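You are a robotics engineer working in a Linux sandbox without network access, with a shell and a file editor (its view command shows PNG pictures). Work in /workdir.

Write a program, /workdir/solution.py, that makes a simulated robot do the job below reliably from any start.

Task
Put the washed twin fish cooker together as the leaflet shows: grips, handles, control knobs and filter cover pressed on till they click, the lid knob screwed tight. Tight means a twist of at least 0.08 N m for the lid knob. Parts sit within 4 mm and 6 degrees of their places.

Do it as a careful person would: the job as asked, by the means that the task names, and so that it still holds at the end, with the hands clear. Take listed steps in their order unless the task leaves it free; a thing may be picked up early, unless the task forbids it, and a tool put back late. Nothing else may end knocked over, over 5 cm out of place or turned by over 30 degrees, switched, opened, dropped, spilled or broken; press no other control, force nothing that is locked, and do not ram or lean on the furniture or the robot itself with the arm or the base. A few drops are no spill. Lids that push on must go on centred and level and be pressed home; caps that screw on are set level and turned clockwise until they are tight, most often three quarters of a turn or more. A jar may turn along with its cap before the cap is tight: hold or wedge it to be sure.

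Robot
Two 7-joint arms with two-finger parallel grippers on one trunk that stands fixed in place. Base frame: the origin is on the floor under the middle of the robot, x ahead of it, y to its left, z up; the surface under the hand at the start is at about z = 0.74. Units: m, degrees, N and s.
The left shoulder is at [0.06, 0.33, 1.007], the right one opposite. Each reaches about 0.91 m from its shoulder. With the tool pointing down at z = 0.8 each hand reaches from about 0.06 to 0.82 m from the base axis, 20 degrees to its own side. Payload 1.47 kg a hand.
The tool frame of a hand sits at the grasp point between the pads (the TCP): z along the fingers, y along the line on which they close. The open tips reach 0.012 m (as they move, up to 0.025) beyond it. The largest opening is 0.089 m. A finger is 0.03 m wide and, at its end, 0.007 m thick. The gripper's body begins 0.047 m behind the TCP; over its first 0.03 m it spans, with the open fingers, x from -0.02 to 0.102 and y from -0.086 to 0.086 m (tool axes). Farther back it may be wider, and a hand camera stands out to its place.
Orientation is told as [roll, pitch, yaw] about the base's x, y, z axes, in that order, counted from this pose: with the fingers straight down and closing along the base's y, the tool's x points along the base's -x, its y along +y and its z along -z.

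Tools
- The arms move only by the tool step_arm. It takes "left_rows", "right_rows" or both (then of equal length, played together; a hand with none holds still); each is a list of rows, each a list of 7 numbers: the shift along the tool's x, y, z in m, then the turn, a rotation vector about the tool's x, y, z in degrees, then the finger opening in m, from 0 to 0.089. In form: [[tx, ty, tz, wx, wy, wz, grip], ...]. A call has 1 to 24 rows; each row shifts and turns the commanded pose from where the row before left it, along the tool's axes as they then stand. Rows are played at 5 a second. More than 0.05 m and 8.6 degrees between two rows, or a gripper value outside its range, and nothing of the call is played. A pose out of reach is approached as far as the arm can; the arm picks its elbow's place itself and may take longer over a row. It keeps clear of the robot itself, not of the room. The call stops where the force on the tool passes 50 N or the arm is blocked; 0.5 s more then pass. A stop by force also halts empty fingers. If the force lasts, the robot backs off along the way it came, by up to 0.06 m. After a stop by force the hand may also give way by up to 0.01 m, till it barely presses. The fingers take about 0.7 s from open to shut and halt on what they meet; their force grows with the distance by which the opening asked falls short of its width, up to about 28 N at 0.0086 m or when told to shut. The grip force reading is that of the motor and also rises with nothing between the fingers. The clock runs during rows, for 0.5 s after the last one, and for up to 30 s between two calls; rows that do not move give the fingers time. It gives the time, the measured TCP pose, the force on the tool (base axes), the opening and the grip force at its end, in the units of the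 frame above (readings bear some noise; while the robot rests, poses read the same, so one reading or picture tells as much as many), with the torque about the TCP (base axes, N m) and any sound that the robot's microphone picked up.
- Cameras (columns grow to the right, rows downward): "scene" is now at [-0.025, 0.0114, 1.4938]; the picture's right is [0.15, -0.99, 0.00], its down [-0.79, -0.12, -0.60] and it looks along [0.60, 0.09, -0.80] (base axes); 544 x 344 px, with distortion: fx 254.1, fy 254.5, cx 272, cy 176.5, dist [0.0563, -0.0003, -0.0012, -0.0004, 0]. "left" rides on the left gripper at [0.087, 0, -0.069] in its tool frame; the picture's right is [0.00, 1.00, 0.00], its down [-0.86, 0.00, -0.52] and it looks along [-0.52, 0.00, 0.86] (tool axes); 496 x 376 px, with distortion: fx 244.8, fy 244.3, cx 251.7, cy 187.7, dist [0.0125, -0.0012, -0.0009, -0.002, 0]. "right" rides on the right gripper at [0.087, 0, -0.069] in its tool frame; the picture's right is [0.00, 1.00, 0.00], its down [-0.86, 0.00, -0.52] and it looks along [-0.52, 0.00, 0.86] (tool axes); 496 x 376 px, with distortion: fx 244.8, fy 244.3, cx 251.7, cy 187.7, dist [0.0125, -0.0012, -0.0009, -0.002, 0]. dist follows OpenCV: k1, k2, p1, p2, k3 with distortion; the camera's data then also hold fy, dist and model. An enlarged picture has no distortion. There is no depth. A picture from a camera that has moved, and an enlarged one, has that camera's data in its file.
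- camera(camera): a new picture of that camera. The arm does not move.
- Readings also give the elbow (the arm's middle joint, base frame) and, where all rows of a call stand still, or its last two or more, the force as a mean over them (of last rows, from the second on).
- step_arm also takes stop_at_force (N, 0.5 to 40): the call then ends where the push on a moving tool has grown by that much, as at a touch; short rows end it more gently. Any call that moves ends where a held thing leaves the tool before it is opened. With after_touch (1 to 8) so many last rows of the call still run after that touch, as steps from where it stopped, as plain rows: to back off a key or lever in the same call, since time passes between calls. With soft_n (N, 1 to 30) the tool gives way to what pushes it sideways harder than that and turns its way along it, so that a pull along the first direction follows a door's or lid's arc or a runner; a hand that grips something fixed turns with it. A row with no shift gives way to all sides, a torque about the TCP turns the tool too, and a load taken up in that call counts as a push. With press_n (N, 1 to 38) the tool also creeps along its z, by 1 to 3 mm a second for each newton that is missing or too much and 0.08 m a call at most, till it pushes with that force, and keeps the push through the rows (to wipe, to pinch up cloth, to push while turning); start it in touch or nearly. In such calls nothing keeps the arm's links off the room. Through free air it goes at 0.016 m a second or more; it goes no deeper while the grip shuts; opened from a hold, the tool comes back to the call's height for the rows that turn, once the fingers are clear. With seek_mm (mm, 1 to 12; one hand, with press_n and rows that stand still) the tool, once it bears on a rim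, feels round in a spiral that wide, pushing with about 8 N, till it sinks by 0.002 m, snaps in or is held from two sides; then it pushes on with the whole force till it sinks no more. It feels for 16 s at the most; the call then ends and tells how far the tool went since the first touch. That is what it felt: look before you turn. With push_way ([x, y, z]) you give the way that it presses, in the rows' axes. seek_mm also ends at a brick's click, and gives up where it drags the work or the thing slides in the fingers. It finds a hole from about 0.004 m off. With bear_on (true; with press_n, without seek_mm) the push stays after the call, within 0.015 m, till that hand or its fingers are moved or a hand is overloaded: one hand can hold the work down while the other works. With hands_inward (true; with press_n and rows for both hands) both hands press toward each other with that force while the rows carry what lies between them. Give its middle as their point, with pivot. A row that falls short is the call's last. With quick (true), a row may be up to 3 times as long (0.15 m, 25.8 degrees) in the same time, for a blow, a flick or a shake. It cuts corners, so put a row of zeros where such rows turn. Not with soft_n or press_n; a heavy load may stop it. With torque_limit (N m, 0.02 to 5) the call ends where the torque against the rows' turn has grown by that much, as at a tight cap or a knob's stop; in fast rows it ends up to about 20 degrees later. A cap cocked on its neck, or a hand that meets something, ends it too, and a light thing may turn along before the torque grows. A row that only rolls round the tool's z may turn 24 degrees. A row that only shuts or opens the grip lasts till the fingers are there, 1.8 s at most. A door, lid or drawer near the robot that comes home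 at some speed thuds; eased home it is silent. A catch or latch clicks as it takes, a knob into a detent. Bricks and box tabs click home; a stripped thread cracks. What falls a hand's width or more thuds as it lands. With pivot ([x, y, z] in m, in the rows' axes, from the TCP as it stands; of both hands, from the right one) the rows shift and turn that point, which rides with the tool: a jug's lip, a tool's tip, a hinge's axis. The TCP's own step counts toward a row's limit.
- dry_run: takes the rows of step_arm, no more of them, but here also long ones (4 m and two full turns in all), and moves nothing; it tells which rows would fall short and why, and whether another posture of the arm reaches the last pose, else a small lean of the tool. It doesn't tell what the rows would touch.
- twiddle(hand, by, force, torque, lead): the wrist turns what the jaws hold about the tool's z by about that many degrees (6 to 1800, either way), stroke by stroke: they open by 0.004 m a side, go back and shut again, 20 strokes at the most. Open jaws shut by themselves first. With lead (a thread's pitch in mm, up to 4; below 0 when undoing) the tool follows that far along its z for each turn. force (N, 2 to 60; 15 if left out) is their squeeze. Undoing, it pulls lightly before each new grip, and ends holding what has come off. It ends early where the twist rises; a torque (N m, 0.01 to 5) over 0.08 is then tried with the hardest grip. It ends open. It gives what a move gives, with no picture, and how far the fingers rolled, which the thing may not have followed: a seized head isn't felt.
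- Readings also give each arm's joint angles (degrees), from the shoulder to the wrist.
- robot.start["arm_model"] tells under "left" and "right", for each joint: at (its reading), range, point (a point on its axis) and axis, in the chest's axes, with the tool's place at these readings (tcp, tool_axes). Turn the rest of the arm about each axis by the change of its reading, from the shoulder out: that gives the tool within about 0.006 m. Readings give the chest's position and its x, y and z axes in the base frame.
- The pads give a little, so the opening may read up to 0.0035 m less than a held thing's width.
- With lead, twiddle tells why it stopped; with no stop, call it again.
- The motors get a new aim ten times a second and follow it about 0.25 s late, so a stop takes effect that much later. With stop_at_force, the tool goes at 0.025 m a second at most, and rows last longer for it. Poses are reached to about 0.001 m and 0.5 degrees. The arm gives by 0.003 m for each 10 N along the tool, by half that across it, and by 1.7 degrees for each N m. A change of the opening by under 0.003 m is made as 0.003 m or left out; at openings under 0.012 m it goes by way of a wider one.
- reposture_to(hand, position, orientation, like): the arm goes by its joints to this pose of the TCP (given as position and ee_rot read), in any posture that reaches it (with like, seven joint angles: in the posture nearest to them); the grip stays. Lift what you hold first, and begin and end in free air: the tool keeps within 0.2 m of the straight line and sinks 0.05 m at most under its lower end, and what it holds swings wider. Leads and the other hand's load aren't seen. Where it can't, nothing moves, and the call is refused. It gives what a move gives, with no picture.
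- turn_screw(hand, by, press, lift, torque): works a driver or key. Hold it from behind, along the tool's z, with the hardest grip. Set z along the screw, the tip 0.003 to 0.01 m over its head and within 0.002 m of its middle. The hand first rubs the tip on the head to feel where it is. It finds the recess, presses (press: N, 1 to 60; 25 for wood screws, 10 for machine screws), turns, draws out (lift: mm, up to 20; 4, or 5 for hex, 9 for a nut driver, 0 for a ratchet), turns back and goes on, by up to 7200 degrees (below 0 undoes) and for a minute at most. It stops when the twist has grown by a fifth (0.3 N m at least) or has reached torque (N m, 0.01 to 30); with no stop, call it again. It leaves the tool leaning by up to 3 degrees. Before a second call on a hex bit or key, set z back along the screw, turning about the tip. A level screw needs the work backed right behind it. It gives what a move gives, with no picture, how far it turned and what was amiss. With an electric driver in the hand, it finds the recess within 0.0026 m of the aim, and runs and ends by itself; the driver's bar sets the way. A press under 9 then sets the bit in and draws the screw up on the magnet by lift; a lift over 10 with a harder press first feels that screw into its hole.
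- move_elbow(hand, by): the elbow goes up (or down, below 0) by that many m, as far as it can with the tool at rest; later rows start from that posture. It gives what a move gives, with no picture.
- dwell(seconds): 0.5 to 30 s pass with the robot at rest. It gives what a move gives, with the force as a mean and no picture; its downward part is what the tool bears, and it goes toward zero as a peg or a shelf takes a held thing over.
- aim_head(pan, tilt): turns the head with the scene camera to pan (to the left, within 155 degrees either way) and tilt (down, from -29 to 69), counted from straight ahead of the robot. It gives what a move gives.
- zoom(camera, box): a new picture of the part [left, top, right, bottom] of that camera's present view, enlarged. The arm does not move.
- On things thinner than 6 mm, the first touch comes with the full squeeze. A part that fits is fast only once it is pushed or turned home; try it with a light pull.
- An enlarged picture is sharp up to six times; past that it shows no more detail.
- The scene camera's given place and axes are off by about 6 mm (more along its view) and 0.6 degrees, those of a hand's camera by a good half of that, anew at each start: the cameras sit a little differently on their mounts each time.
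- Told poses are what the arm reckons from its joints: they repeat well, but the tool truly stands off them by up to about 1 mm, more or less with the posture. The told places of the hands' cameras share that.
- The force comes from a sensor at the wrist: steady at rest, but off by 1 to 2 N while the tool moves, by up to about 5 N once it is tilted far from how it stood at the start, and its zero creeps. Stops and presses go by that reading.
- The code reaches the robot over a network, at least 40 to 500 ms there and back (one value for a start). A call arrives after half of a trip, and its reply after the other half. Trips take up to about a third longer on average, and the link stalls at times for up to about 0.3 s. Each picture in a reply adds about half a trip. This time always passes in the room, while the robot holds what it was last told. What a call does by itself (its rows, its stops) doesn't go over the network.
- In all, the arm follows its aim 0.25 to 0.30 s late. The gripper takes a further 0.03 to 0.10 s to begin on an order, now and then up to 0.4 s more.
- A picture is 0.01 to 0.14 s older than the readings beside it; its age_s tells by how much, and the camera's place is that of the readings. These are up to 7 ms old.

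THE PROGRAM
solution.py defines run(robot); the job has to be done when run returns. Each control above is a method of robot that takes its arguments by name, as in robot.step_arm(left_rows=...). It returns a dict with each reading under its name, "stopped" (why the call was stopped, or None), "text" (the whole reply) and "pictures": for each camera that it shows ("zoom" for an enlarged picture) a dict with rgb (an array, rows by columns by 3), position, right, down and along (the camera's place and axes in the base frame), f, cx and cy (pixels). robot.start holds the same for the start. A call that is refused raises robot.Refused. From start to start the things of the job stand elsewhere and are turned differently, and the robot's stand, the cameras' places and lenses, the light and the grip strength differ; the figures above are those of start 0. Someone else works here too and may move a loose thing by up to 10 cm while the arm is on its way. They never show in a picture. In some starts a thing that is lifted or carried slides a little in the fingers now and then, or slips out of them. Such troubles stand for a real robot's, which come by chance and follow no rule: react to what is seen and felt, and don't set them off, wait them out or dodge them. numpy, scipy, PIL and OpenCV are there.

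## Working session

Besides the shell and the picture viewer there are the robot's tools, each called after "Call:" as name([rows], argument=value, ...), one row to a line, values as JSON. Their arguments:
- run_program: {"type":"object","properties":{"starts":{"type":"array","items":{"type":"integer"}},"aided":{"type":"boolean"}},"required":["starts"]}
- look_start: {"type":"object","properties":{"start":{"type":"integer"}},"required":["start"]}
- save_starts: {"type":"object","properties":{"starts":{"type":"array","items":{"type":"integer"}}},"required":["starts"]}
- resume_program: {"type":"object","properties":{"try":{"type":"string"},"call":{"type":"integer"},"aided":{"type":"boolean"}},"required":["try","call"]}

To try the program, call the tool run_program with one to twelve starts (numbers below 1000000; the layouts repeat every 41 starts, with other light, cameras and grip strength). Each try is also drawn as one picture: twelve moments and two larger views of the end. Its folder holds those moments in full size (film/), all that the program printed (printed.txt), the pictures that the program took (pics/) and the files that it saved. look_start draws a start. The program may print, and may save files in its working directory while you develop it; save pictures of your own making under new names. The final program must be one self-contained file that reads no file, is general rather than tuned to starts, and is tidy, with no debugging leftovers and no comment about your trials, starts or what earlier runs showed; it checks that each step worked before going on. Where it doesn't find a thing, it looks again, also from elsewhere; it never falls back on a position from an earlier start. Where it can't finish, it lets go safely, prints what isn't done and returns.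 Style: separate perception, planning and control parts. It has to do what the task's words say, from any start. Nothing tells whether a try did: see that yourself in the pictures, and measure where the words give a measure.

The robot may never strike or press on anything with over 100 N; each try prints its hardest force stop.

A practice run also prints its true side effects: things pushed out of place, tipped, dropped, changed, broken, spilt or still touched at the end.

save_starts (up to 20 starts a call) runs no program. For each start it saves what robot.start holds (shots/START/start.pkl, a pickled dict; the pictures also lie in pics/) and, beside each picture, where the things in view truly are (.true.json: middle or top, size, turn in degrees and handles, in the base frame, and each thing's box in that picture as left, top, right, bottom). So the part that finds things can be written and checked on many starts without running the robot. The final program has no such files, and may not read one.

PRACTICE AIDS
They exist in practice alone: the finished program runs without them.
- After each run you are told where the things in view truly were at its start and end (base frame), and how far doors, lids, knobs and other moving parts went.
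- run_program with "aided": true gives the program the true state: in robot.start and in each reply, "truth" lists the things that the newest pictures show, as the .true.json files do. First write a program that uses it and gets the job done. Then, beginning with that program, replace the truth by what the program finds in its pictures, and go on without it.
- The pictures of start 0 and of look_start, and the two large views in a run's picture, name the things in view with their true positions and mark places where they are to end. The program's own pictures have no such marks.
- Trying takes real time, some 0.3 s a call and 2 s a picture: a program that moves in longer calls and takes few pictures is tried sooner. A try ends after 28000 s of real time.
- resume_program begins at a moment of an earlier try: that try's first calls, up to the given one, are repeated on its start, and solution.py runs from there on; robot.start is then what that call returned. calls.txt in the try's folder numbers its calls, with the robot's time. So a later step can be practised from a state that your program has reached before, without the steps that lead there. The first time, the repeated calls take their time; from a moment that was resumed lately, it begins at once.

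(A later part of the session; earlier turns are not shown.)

```bash
cd /workdir; cat src/e_search.py
```

```text
class Chart:
    """Views laid onto level planes over a patch of the room and averaged, for matching outlines seen from above."""

    def __init__(self, views, low, high, cell):
        self.views, self.low, self.cell = views, np.array(low, float), cell
        self.shape = tuple(fft.next_fast_len(int(n)) for n in (np.array(high) - low) / cell)
        self.features = [self._features(view) for view in views]
        self.spectra = {}

    def _features(self, view):
        """For each pixel the doubled heading of its edge and its colour classes, times its weight, and the weight."""
        cell = self.cell * view.f / (view.eye[2] - MAT_TOP)
        image = cv2.GaussianBlur(view.smooth, (0, 0), max(0.3 * cell - 0.5, 0.1))
        slopes = np.stack([cv2.Sobel(image, -1, *order) for order in ((1, 0), (0, 1))], -1) / 8
        energy = (slopes ** 2).sum(-1)
        level = unit(view.gradient(np.indices(view.size).T[:, :, None], slopes)[..., :2]) @ (1, 1j)
        edges = (level ** 2 * energy).mean(2) / (energy.mean(2) + max(0.7, 4 * np.median(energy)))
        weight = np.zeros(view.size[::-1], np.float32)
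        weight[3:-3, 3:-3] = 1
        for boxes, place in view.blockers:
            for pixels, depths in zip(*view.project(apply(place, corners(boxes)))):
                if depths.min() > 0.01:
                    cv2.fillConvexPoly(weight, cv2.convexHull(pixels.astype(np.int32)), 0)
        rays = unit(np.dstack([np.indices(view.size).T - view.centre, np.full_like(weight, view.f)]))
        weight = cv2.erode(weight, np.ones((7, 7))) * np.maximum(-rays @ view.pose[2, :3], 0) ** 3
        layers = np.dstack([2.5 * edges.real, 2.5 * edges.imag, colour_classes(view.rgb, view.white), np.ones_like(weight)])
        return cv2.GaussianBlur((layers * weight[..., None]).astype(np.float32), (0, 0), 0.8 * cell)

    def level(self, z):
        """The mean features on the plane at that height: edges first, then the colour classes."""
        total = 0
        for view, features in zip(self.views, self.features):
            to_room = np.array([[0, self.cell, self.low[0]], [self.cell, 0, self.low[1]], [0, 0, z]])
            to_room[:, 2] -= view.eye
            warp = view.pinhole @ view.pose[:3, :3].T @ to_room
            total = total + cv2.warpPerspective(features, warp, self.shape[::-1], flags=cv2.INTER_LINEAR | cv2.WARP_INVERSE_MAP)
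        mean = total[..., :-1] / (total[..., -1:] + 0.1)
        return [mean[..., 0] + 1j * mean[..., 1], *mean[..., 2:].transpose(2, 0, 1)]

    def matches(self, kind, rest, floor):
        """Matches (score, pose) for a kind of thing that lies in a given way at a given height, the best first."""
        points, weights, layers = template(kind.shape, rest)
        heights = MAT_TOP + np.round((points[:, 2] + floor - MAT_TOP) / (8 * MM)) * 8 * MM
        radius = np.linalg.norm(points[:, :2], axis=1).max()
        span = kind.yaws or (0, kind.period if abs(rest[2, 2]) > 0.99 else 360)
        yaws = np.arange(*span, min(np.degrees(1.7 * self.cell / radius), 12))
        best, best_yaw = np.full(self.shape, -np.inf), np.zeros(self.shape)
        for yaw in yaws:
            spin = np.exp(1j * np.radians(yaw))
            cells = points[:, :2] @ (1, 1j) * spin / self.cell
            cells = np.round([cells.real, cells.imag]).astype(int) % np.array(self.shape)[:, None]
            spectrum = 0
            for z, layer in set(zip(heights, layers)):
                chosen = (heights == z) & (layers == layer)
                stamp = np.zeros(self.shape, np.complex64)
                np.add.at(stamp, tuple(cells[:, chosen]), weights[chosen] * (1 if layer else spin ** 2))
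                if (z, layer) not in self.spectra:
                    self.spectra[z, layer] = fft.fft2(self.level(z)[layer])
                spectrum = spectrum + self.spectra[z, layer] * fft.fft2(stamp).conj()
            score = fft.ifft2(spectrum).real
            best_yaw[score > best], best = yaw, np.maximum(best, score)
        peaks = np.argwhere(best == cv2.dilate(best, np.ones((7, 7))))
        peaks = peaks[np.argsort(-best[tuple(peaks.T)])[:60]]
        return [(best[tuple(peak)], flat(*(self.low + peak * self.cell), floor, best_yaw[tuple(peak)]) @ rest) for peak in peaks]


def resting(kind, roll, pitch=0):
    """The pose of a thing that lies turned about its x and y axes, with its lowest point at height 0."""
    rotation = turn((0, 1, 0), pitch) @ turn((1, 0, 0), roll)
    return pose(-UP * (corners(kind.shape.boxes) @ rotation[2]).min(), rotation)


def template(shape, rest):
    """The edge points and spots that show from above, their weights and their layers in a chart."""
    points, weights = [], []
    for eye in itertools.product((-0.08, 0.08), (-0.08, 0.08), (0.6,)):
        rows, local = showing_edges(shape, apply(inverse(rest), eye))[:2]
        points.append(apply(rest, local))
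        weights.append(-((rows[:, 3:6] @ rest[:2, :3].T @ (1, 1j)) ** 2))
    points, weights = np.vstack(points), np.concatenate(weights)
    bands = np.round(points[:, 2] / 0.015).astype(int)
    keep = np.bincount(bands - bands.min(), np.abs(weights))[bands - bands.min()] > 0.015 * np.abs(weights).sum()
    points, weights = points[keep], weights[keep] / np.abs(weights[keep]).sum()
    spots = np.full(len(shape.spots), 0.5 / max(len(shape.spots), 1))
    return (np.vstack([points, apply(rest, shape.spots)]), np.r_[weights, spots],
            np.r_[np.zeros(len(points), int), 1 + shape.colours])


def best_views(thing, views, count):
    """The views that show the thing largest, one for each place of a camera."""
    def size(view):
        return view.shows(thing.corners).mean() * view.f / np.linalg.norm(thing.middle - view.eye)
    chosen = []
    for view in sorted(views, key=size, reverse=True):
        if len(chosen) < count and size(view) > 0 and all(np.linalg.norm(view.eye - v.eye) > 0.01 for v in chosen):
            chosen.append(view)
    return chosen


def turn_to_pointer(knob, views, things):
    """Turns a knob's pose to the line on its top."""
    angles = np.arange(0, 360, 2)
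    sines, cosines = np.sin(np.radians(angles)), np.cos(np.radians(angles))
    local = np.array([np.c_[r * sines, -r * cosines, np.full(len(angles), 17.2)] for r in range(5, 12)])
    points, total = apply(knob.pose, local * MM), np.zeros(len(angles))
    for view in views:
        colours = view.sample(view.smooth, view.project(points)[0])
        sides = [np.roll(colours, steps, 1) - colours for steps in (-11, 11)]
        ridge = np.sqrt(np.maximum(sides[0] * sides[1], 0)).mean(2)
        shown = view.shows(points.reshape(-1, 3), [thing for thing in things if thing is not knob])
        total += np.median(ridge * shown.reshape(ridge.shape), 0)
    total = sum(np.roll(total, steps) for steps in range(-3, 4))
    line = Thing(POINTER, knob.pose @ flat(0, 0, 0, angles[total.argmax()]))
    fit({line: doubt(1, 0.1, 0.1, 12)}, views, [], (1.5, 1, 1, 0.7))
    knob.pose = knob.pose @ flat(0, 0, 0, yaw_of(inverse(knob.pose) @ line.pose))


def stability(space, thing, place):
    """1 if a thing can lie in that place, less if it leans with nothing to prop it, 0 if it floats or is sunk."""
    level = thing.kind.at_rest(place)
    level = thing.grounded(level, thing.lowest(place))
    room, room_if_level = space.clearance([place, level], thing.boxes, 0.01)
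    propped = gap(place, level)[1] < 2 or room_if_level < room - MM
    return (-9 * MM < room < 5 * MM) * (1 if propped else 0.55)


class Scene:
    """What is known about the room: the parts, and the fixtures that are to be left alone."""

    SHOWS, LIKELY, SURE = 0.22, 0.3, 0.45

    def __init__(self):
        self.parts, self.fixtures = [], []

    def all(self, kind):
        return [thing for thing in self.parts + self.fixtures if thing.kind is kind]

    def space(self, without=None):
        return Space([(thing.boxes, thing.pose) for thing in self.parts + self.fixtures if not thing.borne_by([without])])

    def on_table(self, points, margin=0.0):
        table = self.all(TABLE)[0]
        return (np.abs(apply(inverse(table.pose), points)[..., :2]) < table.boxes[0, 1, :2] - margin).all(-1)

    def mat_depths(self, points):
        """How far inside the rim of a mat the points lie. Off the mats that is negative."""
        depths = [(mat.boxes[0, 1, :2] - np.abs(apply(inverse(mat.pose), points)[..., :2])).min(-1)
                  for mat in self.all(WIDE_MAT) + self.all(NARROW_MAT)]
        return np.max(depths + [np.full(points.shape[:-1], -1.0)], 0)

    def vacant(self, thing):
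        """Whether a thing that seems to be seen is over the table, and not where another is known to be.

        The table itself stands before both arms.
        """
        if thing.kind is TABLE:
            return Space([(thing.boxes, thing.pose)]).tops(np.array([(0.45, -0.35), (0.45, 0.35)]), 0, TABLE_TOP).all()
        peers = self.all(thing.kind) if thing.kind.fixed else self.parts
        bodies = [(other.hull if other.kind is thing.kind else other.boxes, other.pose)
                  for other in peers + self.all(LEAFLET) + self.all(STAND)]
        core = np.linspace((*thing.middle[:2], thing.bottom + 2 * MM), thing.middle, 4)
        return self.on_table(thing.middle) and not (bodies and Space(bodies).distance(core).min() < 0)

    def score(self, thing, support, views):
        """How well a thing matches the views. None can reach into the table."""
        possible = thing.kind.fixed or ramp(thing.bottom, TABLE_TOP - 0.012, TABLE_TOP - 0.005)
        return possible * support * (0.3 + 0.7 * colour_match(thing, views, self.parts))

    def sight(self, kind, chart, views):
        """The best match for a kind of thing that isn't known yet, and its score."""
        best, size = (None, 0.0), np.ptp(kind.shape.boxes[..., :2])
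        for angle, floor in itertools.product(kind.rests, kind.floors):
            guesses = (Thing(kind, place) for _, place in chart.matches(kind, resting(kind, angle), floor))
            for thing in itertools.islice(filter(self.vacant, guesses), 4 if size > 0.1 else 8):
                close = best_views(thing, views, 4)
                if kind.fixed:
                    support = fit({thing: doubt(15, 0.3, 0.05, 3)}, close, self.parts, (14, 12, 9, 6, 4, 3))
                else:
                    support = fit({thing: doubt(6, 6, np.degrees(0.008 / size), 8)}, close, self.parts, (8, *WIDE[:-1]))
                score = self.score(thing, support[thing], close)
                if score > best[1] and self.vacant(thing):
                    best = thing, score
        return best

    def find(self, kinds, views, low, high, cell):
        """Looks in the views for those things of the kinds that aren't known yet."""
        chart = Chart([view for view in views if view.whole], low, high, cell)
        for kind in kinds:
            for _ in range(kind.count - len(self.all(kind))):
                thing, score = self.sight(kind, chart, views)
                if score > (0.1 if kind.fixed else self.LIKELY):
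                    (self.fixtures if kind.fixed else self.parts).append(thing)
                    if kind.stand:
                        self.fixtures.append(Thing(kind.stand, thing.pose))
                        self.fixtures[-1].attach(thing)

    def trace(self, kind, chart, views):
        """Like sight, for a thing that has fallen: it may lie on any face, or lean, on whatever stands there."""
        space, best = self.space(), (None, 0.0)
        tops = space.tops(chart.low + np.indices(chart.shape).T[::3, ::3] * chart.cell, 0, TABLE_TOP + 0.2)
        levels = np.unique(np.round((tops[(tops > TABLE_TOP - MM) & (tops < TABLE_TOP + 0.2)] - TABLE_TOP) / (8 * MM)))
        for attitude in [(angle, 0) for angle in kind.rests] + list(kind.tumbles):
            matches = [match for level in levels
                       for match in chart.matches(kind, resting(kind, *attitude), TABLE_TOP + level * 8 * MM)[:20]]
            places = np.array([place for _, place in sorted(matches, key=lambda match: -match[0])])
            guesses = []
            for place in places[np.abs(space.clearance(places, kind.shape.boxes, 0.02) - 2 * MM) < 9 * MM]:
                if len(guesses) < 6 and not any(alike(place, guess.pose, 6 * MM, 20) for guess in guesses):
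                    guesses += filter(self.vacant, [Thing(kind, place)])
            for thing in guesses:
                score = self.measure_fallen(thing, best_views(thing, views, 4))
                if score > best[1]:
                    best = thing, score
        return best

    def measure_fallen(self, thing, views):
        """Refines the pose of a thing that may lean any way. Returns how well it matches the views."""
        space, free = self.space(thing), doubt(5, 5, 10, 8)
        share = fit({thing: free}, views, self.parts, WIDE)[thing]
        if share > self.SHOWS / 2:
            level = thing.kind.at_rest(thing.pose)
            guesses = [(place, doubt(3, 4, 0.1, 4), WIDE, 0) for place in (level, *beside(level, 3 * MM))]
            guesses += [(place, free, WIDE, 0.1) for place in leaning(thing.pose)] + [(thing.pose, free, NARROW, 0)]
            share = fit_best(thing, guesses, views, self.parts, functools.partial(stability, space, thing))
            share = self.orient(thing, views, share)
        borne = stability(space, thing, thing.pose) > 0
        return borne * self.score(thing, share, views) * (1 - showing_through(thing, views, self.parts))

    def let_fall(self, thing):
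        """Supposes a thing that is no longer held to lie on what is below it."""
        top = self.space(thing).tops(thing.middle[None], 0, thing.bottom)[0]
        thing.pose = thing.kind.at_rest(thing.pose)
        thing.pose = raised(thing.pose, min(max(top, TABLE_TOP) - thing.bottom, 0))

    def lies(self, thing):
        """The ways in which a thing may lie where it is, on a mat, off it or on its rim: (pose, doubt, handicap)."""
        level, middle = thing.kind.at_rest(thing.pose), thing.middle
        points = apply(level, corners(thing.boxes).reshape(-1, 3))
        depths = self.mat_depths(points[points[:, 2] < points[:, 2].min() + 4 * MM])
        result = [(thing.grounded(level, MAT_TOP), doubt(4, 0.2, 0.1, 6), 0.3 * (depths.max() < -5 * MM)),
                  (thing.grounded(level, TABLE_TOP), doubt(4, 0.2, 0.1, 6), 0.3 * (depths.max() > 5 * MM))]
        if depths.max() > -5 * MM and self.mat_depths(middle) < 5 * MM:
            inward = self.mat_depths(middle + MM * np.eye(3)) - self.mat_depths(middle)
            lean = min(np.degrees(np.arctan2(MAT_TOP - TABLE_TOP, -depths.min())), 30)
            result += [(thing.grounded(place, TABLE_TOP), doubt(4, 0.7, 0.4 * lean, 6), 0.06)
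                       for place in (thing.pose, about(middle, turn(np.cross(inward, UP), lean)) @ level)]
        return result

    def measure(self, thing, views, reaches=WIDE):
        """Refines the pose of a loose thing. Returns how well it matches the views."""
        if thing.bottom > MAT_TOP + 0.015:
            fit({thing: doubt(2, 0.5, 1, 3)}, views, self.parts, NARROW)
        else:
            free = doubt(4, 3, np.degrees(0.005 / np.ptp(thing.boxes[..., :2])), 6)
            fit({thing: free}, views, self.parts, reaches)
            guesses = [(place, its_doubt, reaches, handicap) for place, its_doubt, handicap in self.lies(thing)]
            guesses.append((thing.pose, free, NARROW, 0.35))
            fit_best(thing, guesses, views, self.parts, lambda place: max(stability(self.space(thing), thing, place), 0.5))
        sliding = doubt(3, 0.1, 0.1, 2)
        guesses = [(place, sliding, NARROW, 0.02) for place in beside(thing.pose)]
        share = fit_best(thing, guesses + [(thing.pose, sliding, NARROW, 0)], views, self.parts)
        return self.score(thing, self.orient(thing, views, share), views)

    def orient(self, thing, views, share):
        """Turns a knob that shows its pointer the right way round. Returns the share of its edges that is then found."""
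        if thing.kind.pointer and thing.pose[2, 2] > 0.5:
            turn_to_pointer(thing, views, self.parts)
            return fit({thing: doubt(1, 0.2, 0.1, 0.1)}, views, self.parts, NARROW)[thing]
        return share

    def calibrate(self, views):
        """Fits the cameras of the views, which are known to see their fingers right, along with the parts."""
        for reaches in (WIDE, NARROW):
            doubts = {view.camera: doubt_at_pads(view.camera.pose, np.eye(4), WIDEST, (0.4, 0.4, 0.4), (0.4, 0.4, 0.4))
                      for view in views}
            for part in self.parts:
                self.measure(part, best_views(part, views, 4), reaches)
                if alike(part.pose, part.kind.at_rest(part.pose), MM, 0.5):
                    doubts[part] = doubt(4, 0.3, 0.1, 3)
            fit(doubts, views, self.parts, reaches)

    def survey_table(self, views):
        """Measures the table, and with it the walls, from near by."""
        table = self.all(TABLE)[0]
        places = [table.pose, *beside(table.pose, 0.01), *beside(table.pose, 0.025, 8)]
        fit_best(table, [(place, doubt(25, 0.3, 0.05, 2), (20, 14, 10, 7, 5, 4, 3), 0) for place in places], views, self.parts)

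    def refind(self, thing, views, radius, fallen=False):
        """Measures a thing, and looks around it in case that it has been moved. Returns how well it matches."""
        measure, search = (self.measure_fallen, self.trace) if fallen else (self.measure, self.sight)
        score, everything = measure(thing, best_views(thing, views, 4) if fallen else views), self.parts
        riders = [part for part in self.parts if part.borne_by([thing])]
        size = np.ptp(thing.boxes[..., :2])
        chart = Chart([view for view in views if view.whole], thing.middle[:2] - radius - size,
                      thing.middle[:2] + radius + size, 3 * MM if size + radius > 0.2 else 2 * MM)
        self.parts = [part for part in everything if part not in riders]
        rival, rival_score = search(merged(thing, riders) if len(riders) > 1 else thing.kind, chart, views)
        self.parts = everything
        if rival_score < self.LIKELY or rival_score < score + 0.1 * ramp(gap(rival.pose, thing.pose)[0], 0.01, 0.03):
            return score
        before, thing.pose = thing.pose, thing.kind.turned_like(rival.pose, thing.pose)
        rival_score = rival_score if fallen else measure(thing, views)
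        if rival_score < score:
            thing.pose = before
        return max(score, rival_score)

    def gauge(self, thing, views, pushed=True):
        """Refines the pose of the cooker or of a part in it, which may have been pushed. Tells whether it shows."""
        before, height = thing.pose, (thing.base.pose @ thing.seat)[2, 3] if thing.base else TABLE_TOP
        place, play = flat(*before[:2, 3], height, yaw_of(before)), (0.1, 0.03)
        guesses = [(place, doubt(1, *play, 0.4), NARROW, 0)]
        if pushed:
            guesses += [(guess, doubt(4, *play, 2), WIDE, 0.08 if guess is place else 0.15) for guess in (place, *beside(place))]
        shows = bool(views) and fit_best(thing, guesses, views, self.parts) > self.SHOWS
        if not shows:
            thing.pose = before
        elif thing.kind.pointer:
            turn_to_pointer(thing, views, self.parts)
        return shows

    def sits(self, thing, views, drop):
        """Whether a gauged part shows in its seat, and isn't caught on the way that it had to drop."""
        guesses = [(thing.pose, doubt(1, 0.1, 0.1, 0.4), NARROW, 0)]
        if drop:
            caught = [raised(thing.pose, drop), *leaning(raised(thing.pose, drop / 2), np.degrees(drop / 0.05))]
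            guesses += [(place, doubt(3, 1, 3, 4), WIDE, 0.25) for place in caught]
        shows = fit_best(thing, guesses, views, self.parts) > self.SHOWS
        return shows and alike(thing.offset, thing.seat, 8 * MM, 8) and (thing.offset - thing.seat)[2, 3] < 3 * MM

    def gauge_load(self, hand, views):
        """Checks whether what a hand holds has slid down or turned between the pads. Returns its share found."""
        load, gripped = hand.load, hand.pose @ hand.gripped
        pads = apply(hand.pose, (0, 0, tip_reach(hand.width) - 0.008))

        def plausible(place):
            slide = apply(place @ inverse(gripped), pads) - pads
            return slide[2] < 1.2 * MM and np.linalg.norm(slide[:2]) < 2.5 * MM

        firm = doubt_at_pads(load.pose, hand.pose, hand.width, (0.1, 0.1, 0.1), (0.1, 0.1, 0.1))
        loose = doubt_at_pads(load.pose, hand.pose, hand.width, (1, 0.5, 2), (1, 4, 1))
        guesses = [(gripped, firm, NARROW, 0), (load.pose, firm, NARROW, 0.1)]
        guesses += [(raised(gripped, -slide * MM), loose, WIDE, 0.2) for slide in (0, 4, 8)]
        share = fit_best(load, guesses, views, self.parts, plausible)
        if load.kind.pointer and load.pose[2, 2] > 0.5:
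            turn_to_pointer(load, views[-1:], self.parts)
        return share
```

```bash
cd /workdir; cat src/d_vision.py; cat tmp/s1.py
```

```text
# ======================================================================================
# Perception: finding the things in pictures and measuring their poses
# ======================================================================================


def camera_pose(picture):
    axes = Rotation.from_matrix(np.array([picture["right"], picture["down"], picture["along"]]).T)
    return pose(picture["position"], axes.as_matrix())


class Camera:
    """A camera whose pose on its carrier starts as told and is then calibrated."""

    def __init__(self, picture, carrier):
        self.pose = inverse(carrier) @ camera_pose(picture)
        self.f = picture["f"]
        self.size = np.array(picture["rgb"].shape[1::-1])
        self.centre = np.array([picture["cx"], picture["cy"]])

    def box_around(self, points, carrier):
        """The part of the picture to enlarge for these points; None if that would gain little."""
        local = apply(inverse(carrier @ self.pose), points)
        pixels = self.centre + self.f * local[:, :2] / np.maximum(local[:, 2:], 1e-3)
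        low, high = pixels.min(0), pixels.max(0)
        share = max(((high - low + 40) / self.size).max(), 0.25)
        if share > 0.8:
            return None
        corner = np.clip((low + high - share * self.size) / 2, 0, (1 - share) * self.size)
        return np.r_[corner, corner + share * self.size].round().astype(int).tolist()


class View:
    """A picture as a pinhole camera, with the (boxes, pose) of what was in its way."""

    def __init__(self, picture, camera, carrier, blockers=()):
        self.camera, self.carrier, self.blockers = camera, carrier, list(blockers)
        rgb = np.ascontiguousarray(picture["rgb"])
        self.f = picture["f"]
        self.centre = np.array([picture["cx"], picture["cy"]]) - 0.5
        self.size = np.array(rgb.shape[1::-1])
        self.pinhole = np.array([[self.f, 0, self.centre[0]], [0, self.f, self.centre[1]], [0, 0, 1]])
        self.whole = "dist" in picture
        if self.whole:
            lens = self.pinhole.copy()
            lens[1, 1] = picture.get("fy", self.f)
            maps = cv2.initUndistortRectifyMap(lens, np.array(picture["dist"], float), None, self.pinhole,
                                               rgb.shape[1::-1], cv2.CV_32FC1)
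            rgb = cv2.remap(rgb, *maps, cv2.INTER_CUBIC, borderMode=cv2.BORDER_REPLICATE)
        self.rgb = rgb
        self.smooth = cv2.GaussianBlur(np.sqrt(rgb.astype(np.float32) + 8) * 16, (0, 0), 0.8)
        self.white = np.percentile(rgb.mean(2), 85)
        self.place()

    def place(self, error=np.zeros(6)):
        self.pose = nudged(self.carrier @ self.camera.pose, error)
        self.eye = self.pose[:3, 3]

    def in_carrier(self):
        """The same view in its carrier's frame, with nothing in its way."""
        view = copy.copy(self)
        view.carrier, view.blockers = np.eye(4), []
        view.place()
        return view

    def project(self, points):
        """Pixels and depths of points."""
        local = (np.asarray(points) - self.eye) @ self.pose[:3, :3]
        depth = np.maximum(local[..., 2:], 1e-3)
        return self.centre + self.f * local[..., :2] / depth, depth[..., 0]

    def inside(self, pixels, margin=3):
        return ((pixels >= margin) & (pixels <= self.size - 1 - margin)).all(-1)

    def shows(self, points, others=()):
        """Which points are in the picture and behind nothing."""
        pixels, depths = self.project(points)
        result = self.inside(pixels) & (depths > 0.02)
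        for boxes, place in self.blockers + [(thing.boxes, thing.pose) for thing in others]:
            back = inverse(place)
            result[result] = ~hidden(apply(back, points[result]), apply(back, self.eye), boxes)
        return result

    def sample(self, image, pixels):
        pixels = pixels.astype(np.float32)
        return cv2.remap(image, pixels[..., 0], pixels[..., 1], cv2.INTER_LINEAR, borderMode=cv2.BORDER_REPLICATE)

    def gradient(self, pixels, normals):
        """How a shift in the room moves a point at unit depth along a direction of the picture."""
        slant = -((pixels - self.centre) * normals).sum(-1, keepdims=True)
        return np.concatenate([self.f * normals, slant], -1) @ self.pose[:3, :3].T


def hidden(points, eye, boxes, shrink=0.0):
    """Which points lie behind one of the boxes."""
    if not len(points):
        return np.zeros(0, bool)
    low, high = np.minimum(points.min(0), eye), np.maximum(points.max(0), eye)
    boxes = boxes[((boxes[:, 1] > low) & (boxes[:, 0] < high)).all(1)]
    inset = np.minimum(shrink, 0.4 * (boxes[:, 1] - boxes[:, 0]))
    slope = 1 / ((eye - points) + 1e-12)[:, None]
    a = (boxes[:, 0] + inset - points[:, None]) * slope
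    b = (boxes[:, 1] - inset - points[:, None]) * slope
    enter, leave = np.minimum(a, b).max(2), np.maximum(a, b).min(2)
    return ((enter < leave) & (leave > 0) & (enter < 1)).any(1)


def ramp(values, zero, one):
    return np.clip((values - zero) / (one - zero), 0, 1)


def colour_classes(rgb, white):
    """How well colours fit each of the named ones, from 0 to 1."""
    rgb = rgb.astype(np.float32) + 10
    light = rgb.mean(-1) / (white + 10)
    green, blue = rgb[..., 1] / rgb[..., 0], rgb[..., 2] / rgb[..., 0]
    plain = ramp(rgb.min(-1) / rgb.max(-1), 0.55, 0.75)
    return np.stack([ramp(light, 0.65, 0.45) * ramp(green, 0.5, 0.7),
                     ramp(light, 0.25, 0.4) * plain,
                     ramp(light, 0.65, 0.9) * plain,
                     ramp(green, 0.62, 0.48) * ramp(blue / green, 0.6, 0.75),
                     ramp(blue, 0.45, 0.32) * ramp(blue / green, 0.75, 0.6),
                     ramp(blue, 1.2, 1.45),
                     ramp(blue, 0.78, 0.68) * ramp(green, 0.6, 0.7)], -1).astype(np.float32)


def showing_edges(shape, eye):
    """The edge points that show from an eye in the shape's frame: rows, places, outward directions, shades."""
    to_eye = unit(eye - shape.rows[:, :3])
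    along, a, b = ((shape.rows[:, i:i + 3] * to_eye).sum(1) for i in (3, 6, 9))
    shown = ((a > 0) != (b > 0)) | ((shape.rows[:, 14] > 0) & (np.minimum(a, b) > 0.15))
    shown &= np.abs(along) < 0.97
    rows, inner = shape.rows[shown], (np.minimum(a, b) > 0)[shown, None]
    face_a, face_b = rows[:, 6:9], rows[:, 9:12]
    across = unit(np.cross(rows[:, 3:6], to_eye[shown]))
    across *= np.sign(dot(across, face_a + np.where(inner, -face_b, face_b)))
    points = rows[:, :3] + rows[:, 12:13] * np.where(inner, unit(face_a + face_b), across)
    shades = np.where((inner & (dot(face_a, face_b) < 0.9))[:, 0], 0, rows[:, 13])
    unrounded = rows[:, :3] + 1.42 * rows[:, 12:13] * unit(face_a + face_b)
    keep = ~hidden(unrounded + 0.4 * MM * across, eye, shape.boxes, 0.3 * MM)
    return rows[keep], points[keep], across[keep], shades[keep]


class Edges:
    """The edge points of a thing that a view should show."""

    def __init__(self, thing, view, others):
        self.thing, self.view, place = thing, view, thing.pose
        rows, points, across, shades = showing_edges(thing.kind.shape, apply(inverse(place), view.eye))
        keep = view.shows(apply(place, points), [other for other in others if other is not thing])
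        self.local, self.along, self.across, self.shades = points[keep], rows[keep, 3:6], across[keep], shades[keep]

    def measure(self, reach):
        """Looks across each point for the picture's edge, within the reach.

        Returns the points, their gradients, the edges' offsets and how much each is to be trusted.
        """
        view, place = self.view, self.thing.pose
        points = apply(place, self.local)
        pixels, depths = view.project(points)
        along, outward = (view.project(apply(place, self.local + 1e-4 * way))[0] - pixels
                          for way in (self.along, self.across))
        along = unit(along)
        normals = along[:, ::-1] * (1, -1)
        normals *= np.sign(dot(normals, outward))
        scale = view.f / depths
        reaches = np.clip(reach * scale, 1.6, 40)[:, None]
        steps = np.arange(-np.ceil(reaches.max()) - 2, np.ceil(reaches.max()) + 3)
        line = pixels[:, None] + steps[:, None] * normals[:, None]
        colours = np.array([view.sample(view.smooth, line + k * along[:, None]) for k in (-1.5, 0, 1.5)])
        before, on, after = colours - colours.mean(3, keepdims=True) * (self.shades == SHINY)[:, None, None]
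        profile = (before + on + after) / 3
        slope, askew = (profile[:, 2:] - profile[:, :-2]) / 2, (after - before)[:, 1:-1] / 3
        strength = np.sqrt((slope ** 2).mean(2))
        straight = ramp(np.sqrt((askew ** 2).mean(2)) / (strength + 1e-3), 0.8, 0.35)[:, 1:-1]
        strength *= np.where(slope.mean(2) * self.shades[:, None] < -0.3 * strength, 0.2, 1.0)
        left, middle, right, steps = strength[:, :-2], strength[:, 1:-1], strength[:, 2:], steps[2:-2]
        near = steps / reaches
        merit = np.sqrt(middle) * np.exp(-0.7 * near ** 2) * straight
        merit *= (middle >= left) & (middle > right) & (np.abs(near) <= 1)
        best = (np.arange(len(merit)), merit.argmax(1))
        bend = np.minimum(left[best] - 2 * middle[best] + right[best], -1e-6)
        offsets = steps[best[1]] + np.clip((left[best] - right[best]) / (2 * bend), -0.5, 0.5)
        trust = (merit[best] > 0) * straight[best] * ramp(middle[best], 0.8, 3.5)
        trust *= ramp((offsets / reaches[:, 0]) ** 2, 1, 0) ** 2
        noise = 3 * np.hypot(0.5, 0.3 * MM * scale)
        return points, view.gradient(pixels, normals) / (depths * noise)[:, None], offsets / noise, trust


def doubt(across, up, tilt, spin):
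    """How far a pose may be off: sideways and up in mm, in tilt and spin in degrees. As an information matrix."""
    return np.diag(np.r_[np.array([across, across, up]) * MM, np.radians([tilt, tilt, spin])] ** -2.0)


def doubt_at_pads(place, tool, width, shifts, turns):
    """The doubt of a pose, given in mm and degrees along the tool's axes for the point between the pads."""
    pads = apply(tool, (0, 0, tip_reach(width) - 0.008)) - place[:3, 3]
    to_tool = block_diag(tool[:3, :3].T, tool[:3, :3].T)
    to_tool[:3, 3:] = tool[:3, :3].T @ np.cross(np.eye(3), pads).T
    return to_tool.T @ np.diag(np.r_[np.array(shifts) * MM, np.radians(turns)] ** -2.0) @ to_tool


VAST, WIDE, NARROW = (12, 10, 8, 6, 4, 3, 2, 1.5, 1), (6, 5, 4, 3, 2, 1.5, 1, 1), (2.5, 2, 1.5, 1, 1)


def fit(doubts, views, things, reaches):
    """Moves the keys of doubts till the edges of the things meet those in the views.

    A key is a camera, or a thing that moves with what is fixed to it. Returns the share of each thing's edges that was found.
    """
    columns = {item: np.arange(6 * i, 6 * i + 6) for i, item in enumerate([*doubts, *views])}
    prior = block_diag(*doubts.values(), *[doubt(0.5, 0.5, 0.07, 0.07)] * len(views))
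    starts, state = {item: item.pose for item in doubts}, np.zeros(len(prior))
    movers = [item for item in doubts if isinstance(item, Thing)]
    for number, reach in enumerate(reaches):
        if number % 3 == 0:
            sights = [(bearer, Edges(rider, view, things)) for rider in dict.fromkeys([*movers, *things])
                      if (bearer := rider.borne_by(movers, True)) for view in views]
            sights = [(thing, edges) for thing, edges in sights if len(edges.local) > 3]
        matrix, vector, found = prior.copy(), -prior @ state, {thing: [np.zeros(4)] for thing in movers}
        for thing, edges in sights:
            view = edges.view
            points, gradients, offsets, trust = edges.measure(reach * MM)
            by_view = -np.c_[gradients, np.cross(points - view.eye, gradients)]
            blocks = {thing: np.c_[gradients, np.cross(points - thing.pose[:3, 3], gradients)], view: by_view}
            if view.camera in doubts:
                blocks[view.camera] = (by_view.reshape(-1, 3) @ view.carrier[:3, :3]).reshape(-1, 6)
            jacobian, index = np.hstack(list(blocks.values())), np.concatenate([columns[item] for item in blocks])
            matrix[np.ix_(index, index)] += jacobian.T @ (jacobian * trust[:, None])
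            vector[index] += jacobian.T @ (offsets * trust)
            found[thing].append(trust)
        state += np.linalg.solve(matrix, vector)
        for item in doubts:
            item.pose = nudged(starts[item], state[columns[item]])
        for view in views:
            view.place(state[columns[view]])
    for view in views:
        view.place()
    return {thing: np.concatenate(trusts).mean() for thing, trusts in found.items()}


def fit_best(thing, guesses, views, things, credit=lambda place: 1):
    """Fits a thing from each guess (pose, doubt, reaches, handicap) and keeps the best. Returns its share found."""
    results = []
    for thing.pose, its_doubt, reaches, handicap in guesses:
        share = fit({thing: its_doubt}, views, things, reaches)[thing]
        results.append((share * (1 - handicap) * credit(thing.pose), share, thing.pose))
    _, share, thing.pose = max(results, key=lambda result: result[0])
    return share


def beside(place, distance=4 * MM, count=4):
    """Poses a little to each side, from which a fit can get past a like edge next to the right one."""
    return [place @ pose((*shift, 0)) for shift in circle(distance, count=count)]


def leaning(place, angle=20):
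    """The pose leant to each of its sides."""
    return [place @ pose(rotation=turn((*axis, 0), angle)) for axis in circle(1, count=4)]


def calibrate_on_fingers(camera, views):
    """Finds where a hand's camera sits from the open fingers in its views."""
    fingers, views = Thing(FINGERS, np.eye(4)), [view.in_carrier() for view in views]
    doubts = {fingers: doubt(0.01, 0.01, 0.01, 0.01), camera: doubt(4, 4, 0.3, 0.3)}
    told, results = camera.pose, []
    for shift in (0, -5, 5):
        camera.pose = shifted(told, (shift * MM, 0, 0))
        for view in views:
            view.place()
        results.append((fit(doubts, views, [], VAST)[fingers], camera.pose))
    camera.pose = max(results, key=lambda result: result[0])[1]


def colour_match(thing, views, things):
    """How well the thing's spots show their colours, from 0 to 1."""
    shape, matches = thing.kind.shape, [np.full(1, 0.5)]
    if not len(shape.spots):
        return 1.0
    points = apply(thing.pose, shape.spots)
    for view in views:
        classes = colour_classes(view.sample(view.rgb, view.project(points)[0][None])[0], view.white)
        shown = view.shows(points, [other for other in things if other is not thing])
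        matches.append(classes[shown, shape.colours[shown]])
    return np.concatenate(matches).mean()


def showing_through(thing, views, things):
    """The share of the edges that still show although the thing should hide them."""
    others, trusts = [other for other in things if other is not thing], [np.zeros(8 * len(views))]
    for other, view in itertools.product(others, views):
        if Space([(other.hull, other.pose)]).distance(thing.middle) < 0.06:
            edges = Edges(other, view, others)
            behind = ~view.shows(apply(other.pose, edges.local), [thing])
            if behind.any():
                trusts.append(edges.measure(MM)[3][behind])
    return np.concatenate(trusts).mean() if views else 0.0
"""start phase offline on saved starts"""
from rp import *
exec(open('/workdir/src/i_job.py').read())
import re
ref={}
for d in sorted(glob.glob('/workdir/runs/0[23][01389]_start*')):
    L=[l for l in open(d+'/trace.txt') if ' table 0' in l and 'sight' not in l] if glob.glob(d+'/trace.txt') else []
    if L: ref[int(d.split('start')[-1].split('_')[0])%41]=np.array(re.search(r'\((.*?)\)',L[-1])[1].split(),float)*MM
class Rb:
    Refused=KeyError
    def __init__(s,st): s.start=st
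class Fake(Hand):
    pose=property(lambda s:s._p); joints=property(lambda s:s._q)
    def travel(s,legs): s._p,s._q=legs[-1].tools[-1],legs[-1].joints[-1]
for n in map(int,sys.argv[1:]):
    st=pickle.load(open(f'/workdir/shots/{n}/start.pkl','rb')); c=Crew(Rb(st)); L=Lookout(c); sc=[]
    old=c.scene.score
    def score(t,s,v): r=old(t,s,v); sc.append((round(r,2),t.pose[:2,3].round(2).tolist())); return r
    c.scene.score=score
    try: L.find_table()
    except Exception as e: print(n,'NO TABLE',sc); continue
    t=c.scene.all(TABLE)[0]; e=(t.pose[:2,3]-ref.get(n%41,t.pose[:3,3])[:2])/MM; sc.sort(reverse=True)
    rival=[s for s in sc if np.abs(np.array(s[1])-t.pose[:2,3]).max()>0.04]
    for h in c.planner.hands: h._p,h._q=h.pose,h.joints; h.__class__=Fake
    log=''
    try:
        for hand in (c.right,c.left):
            c.make_way_for(hand)
            log+=''.join('+' if L.put_eye(hand,np.array([*p,L.EYE_HEIGHT])) else '-' for p in L.EYES[hand.side])
    except Exception as ex: log+=repr(ex)
    bad=np.abs(e).max()>20 or log!='+'*8 or (rival and rival[0][0]>0.8*sc[0][0]) or sc[0][0]<0.16
    if bad: print(n,e.round(),sc[0][0],rival[:1],log,flush=True)
    else: print(n,end=' ',flush=True)
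```

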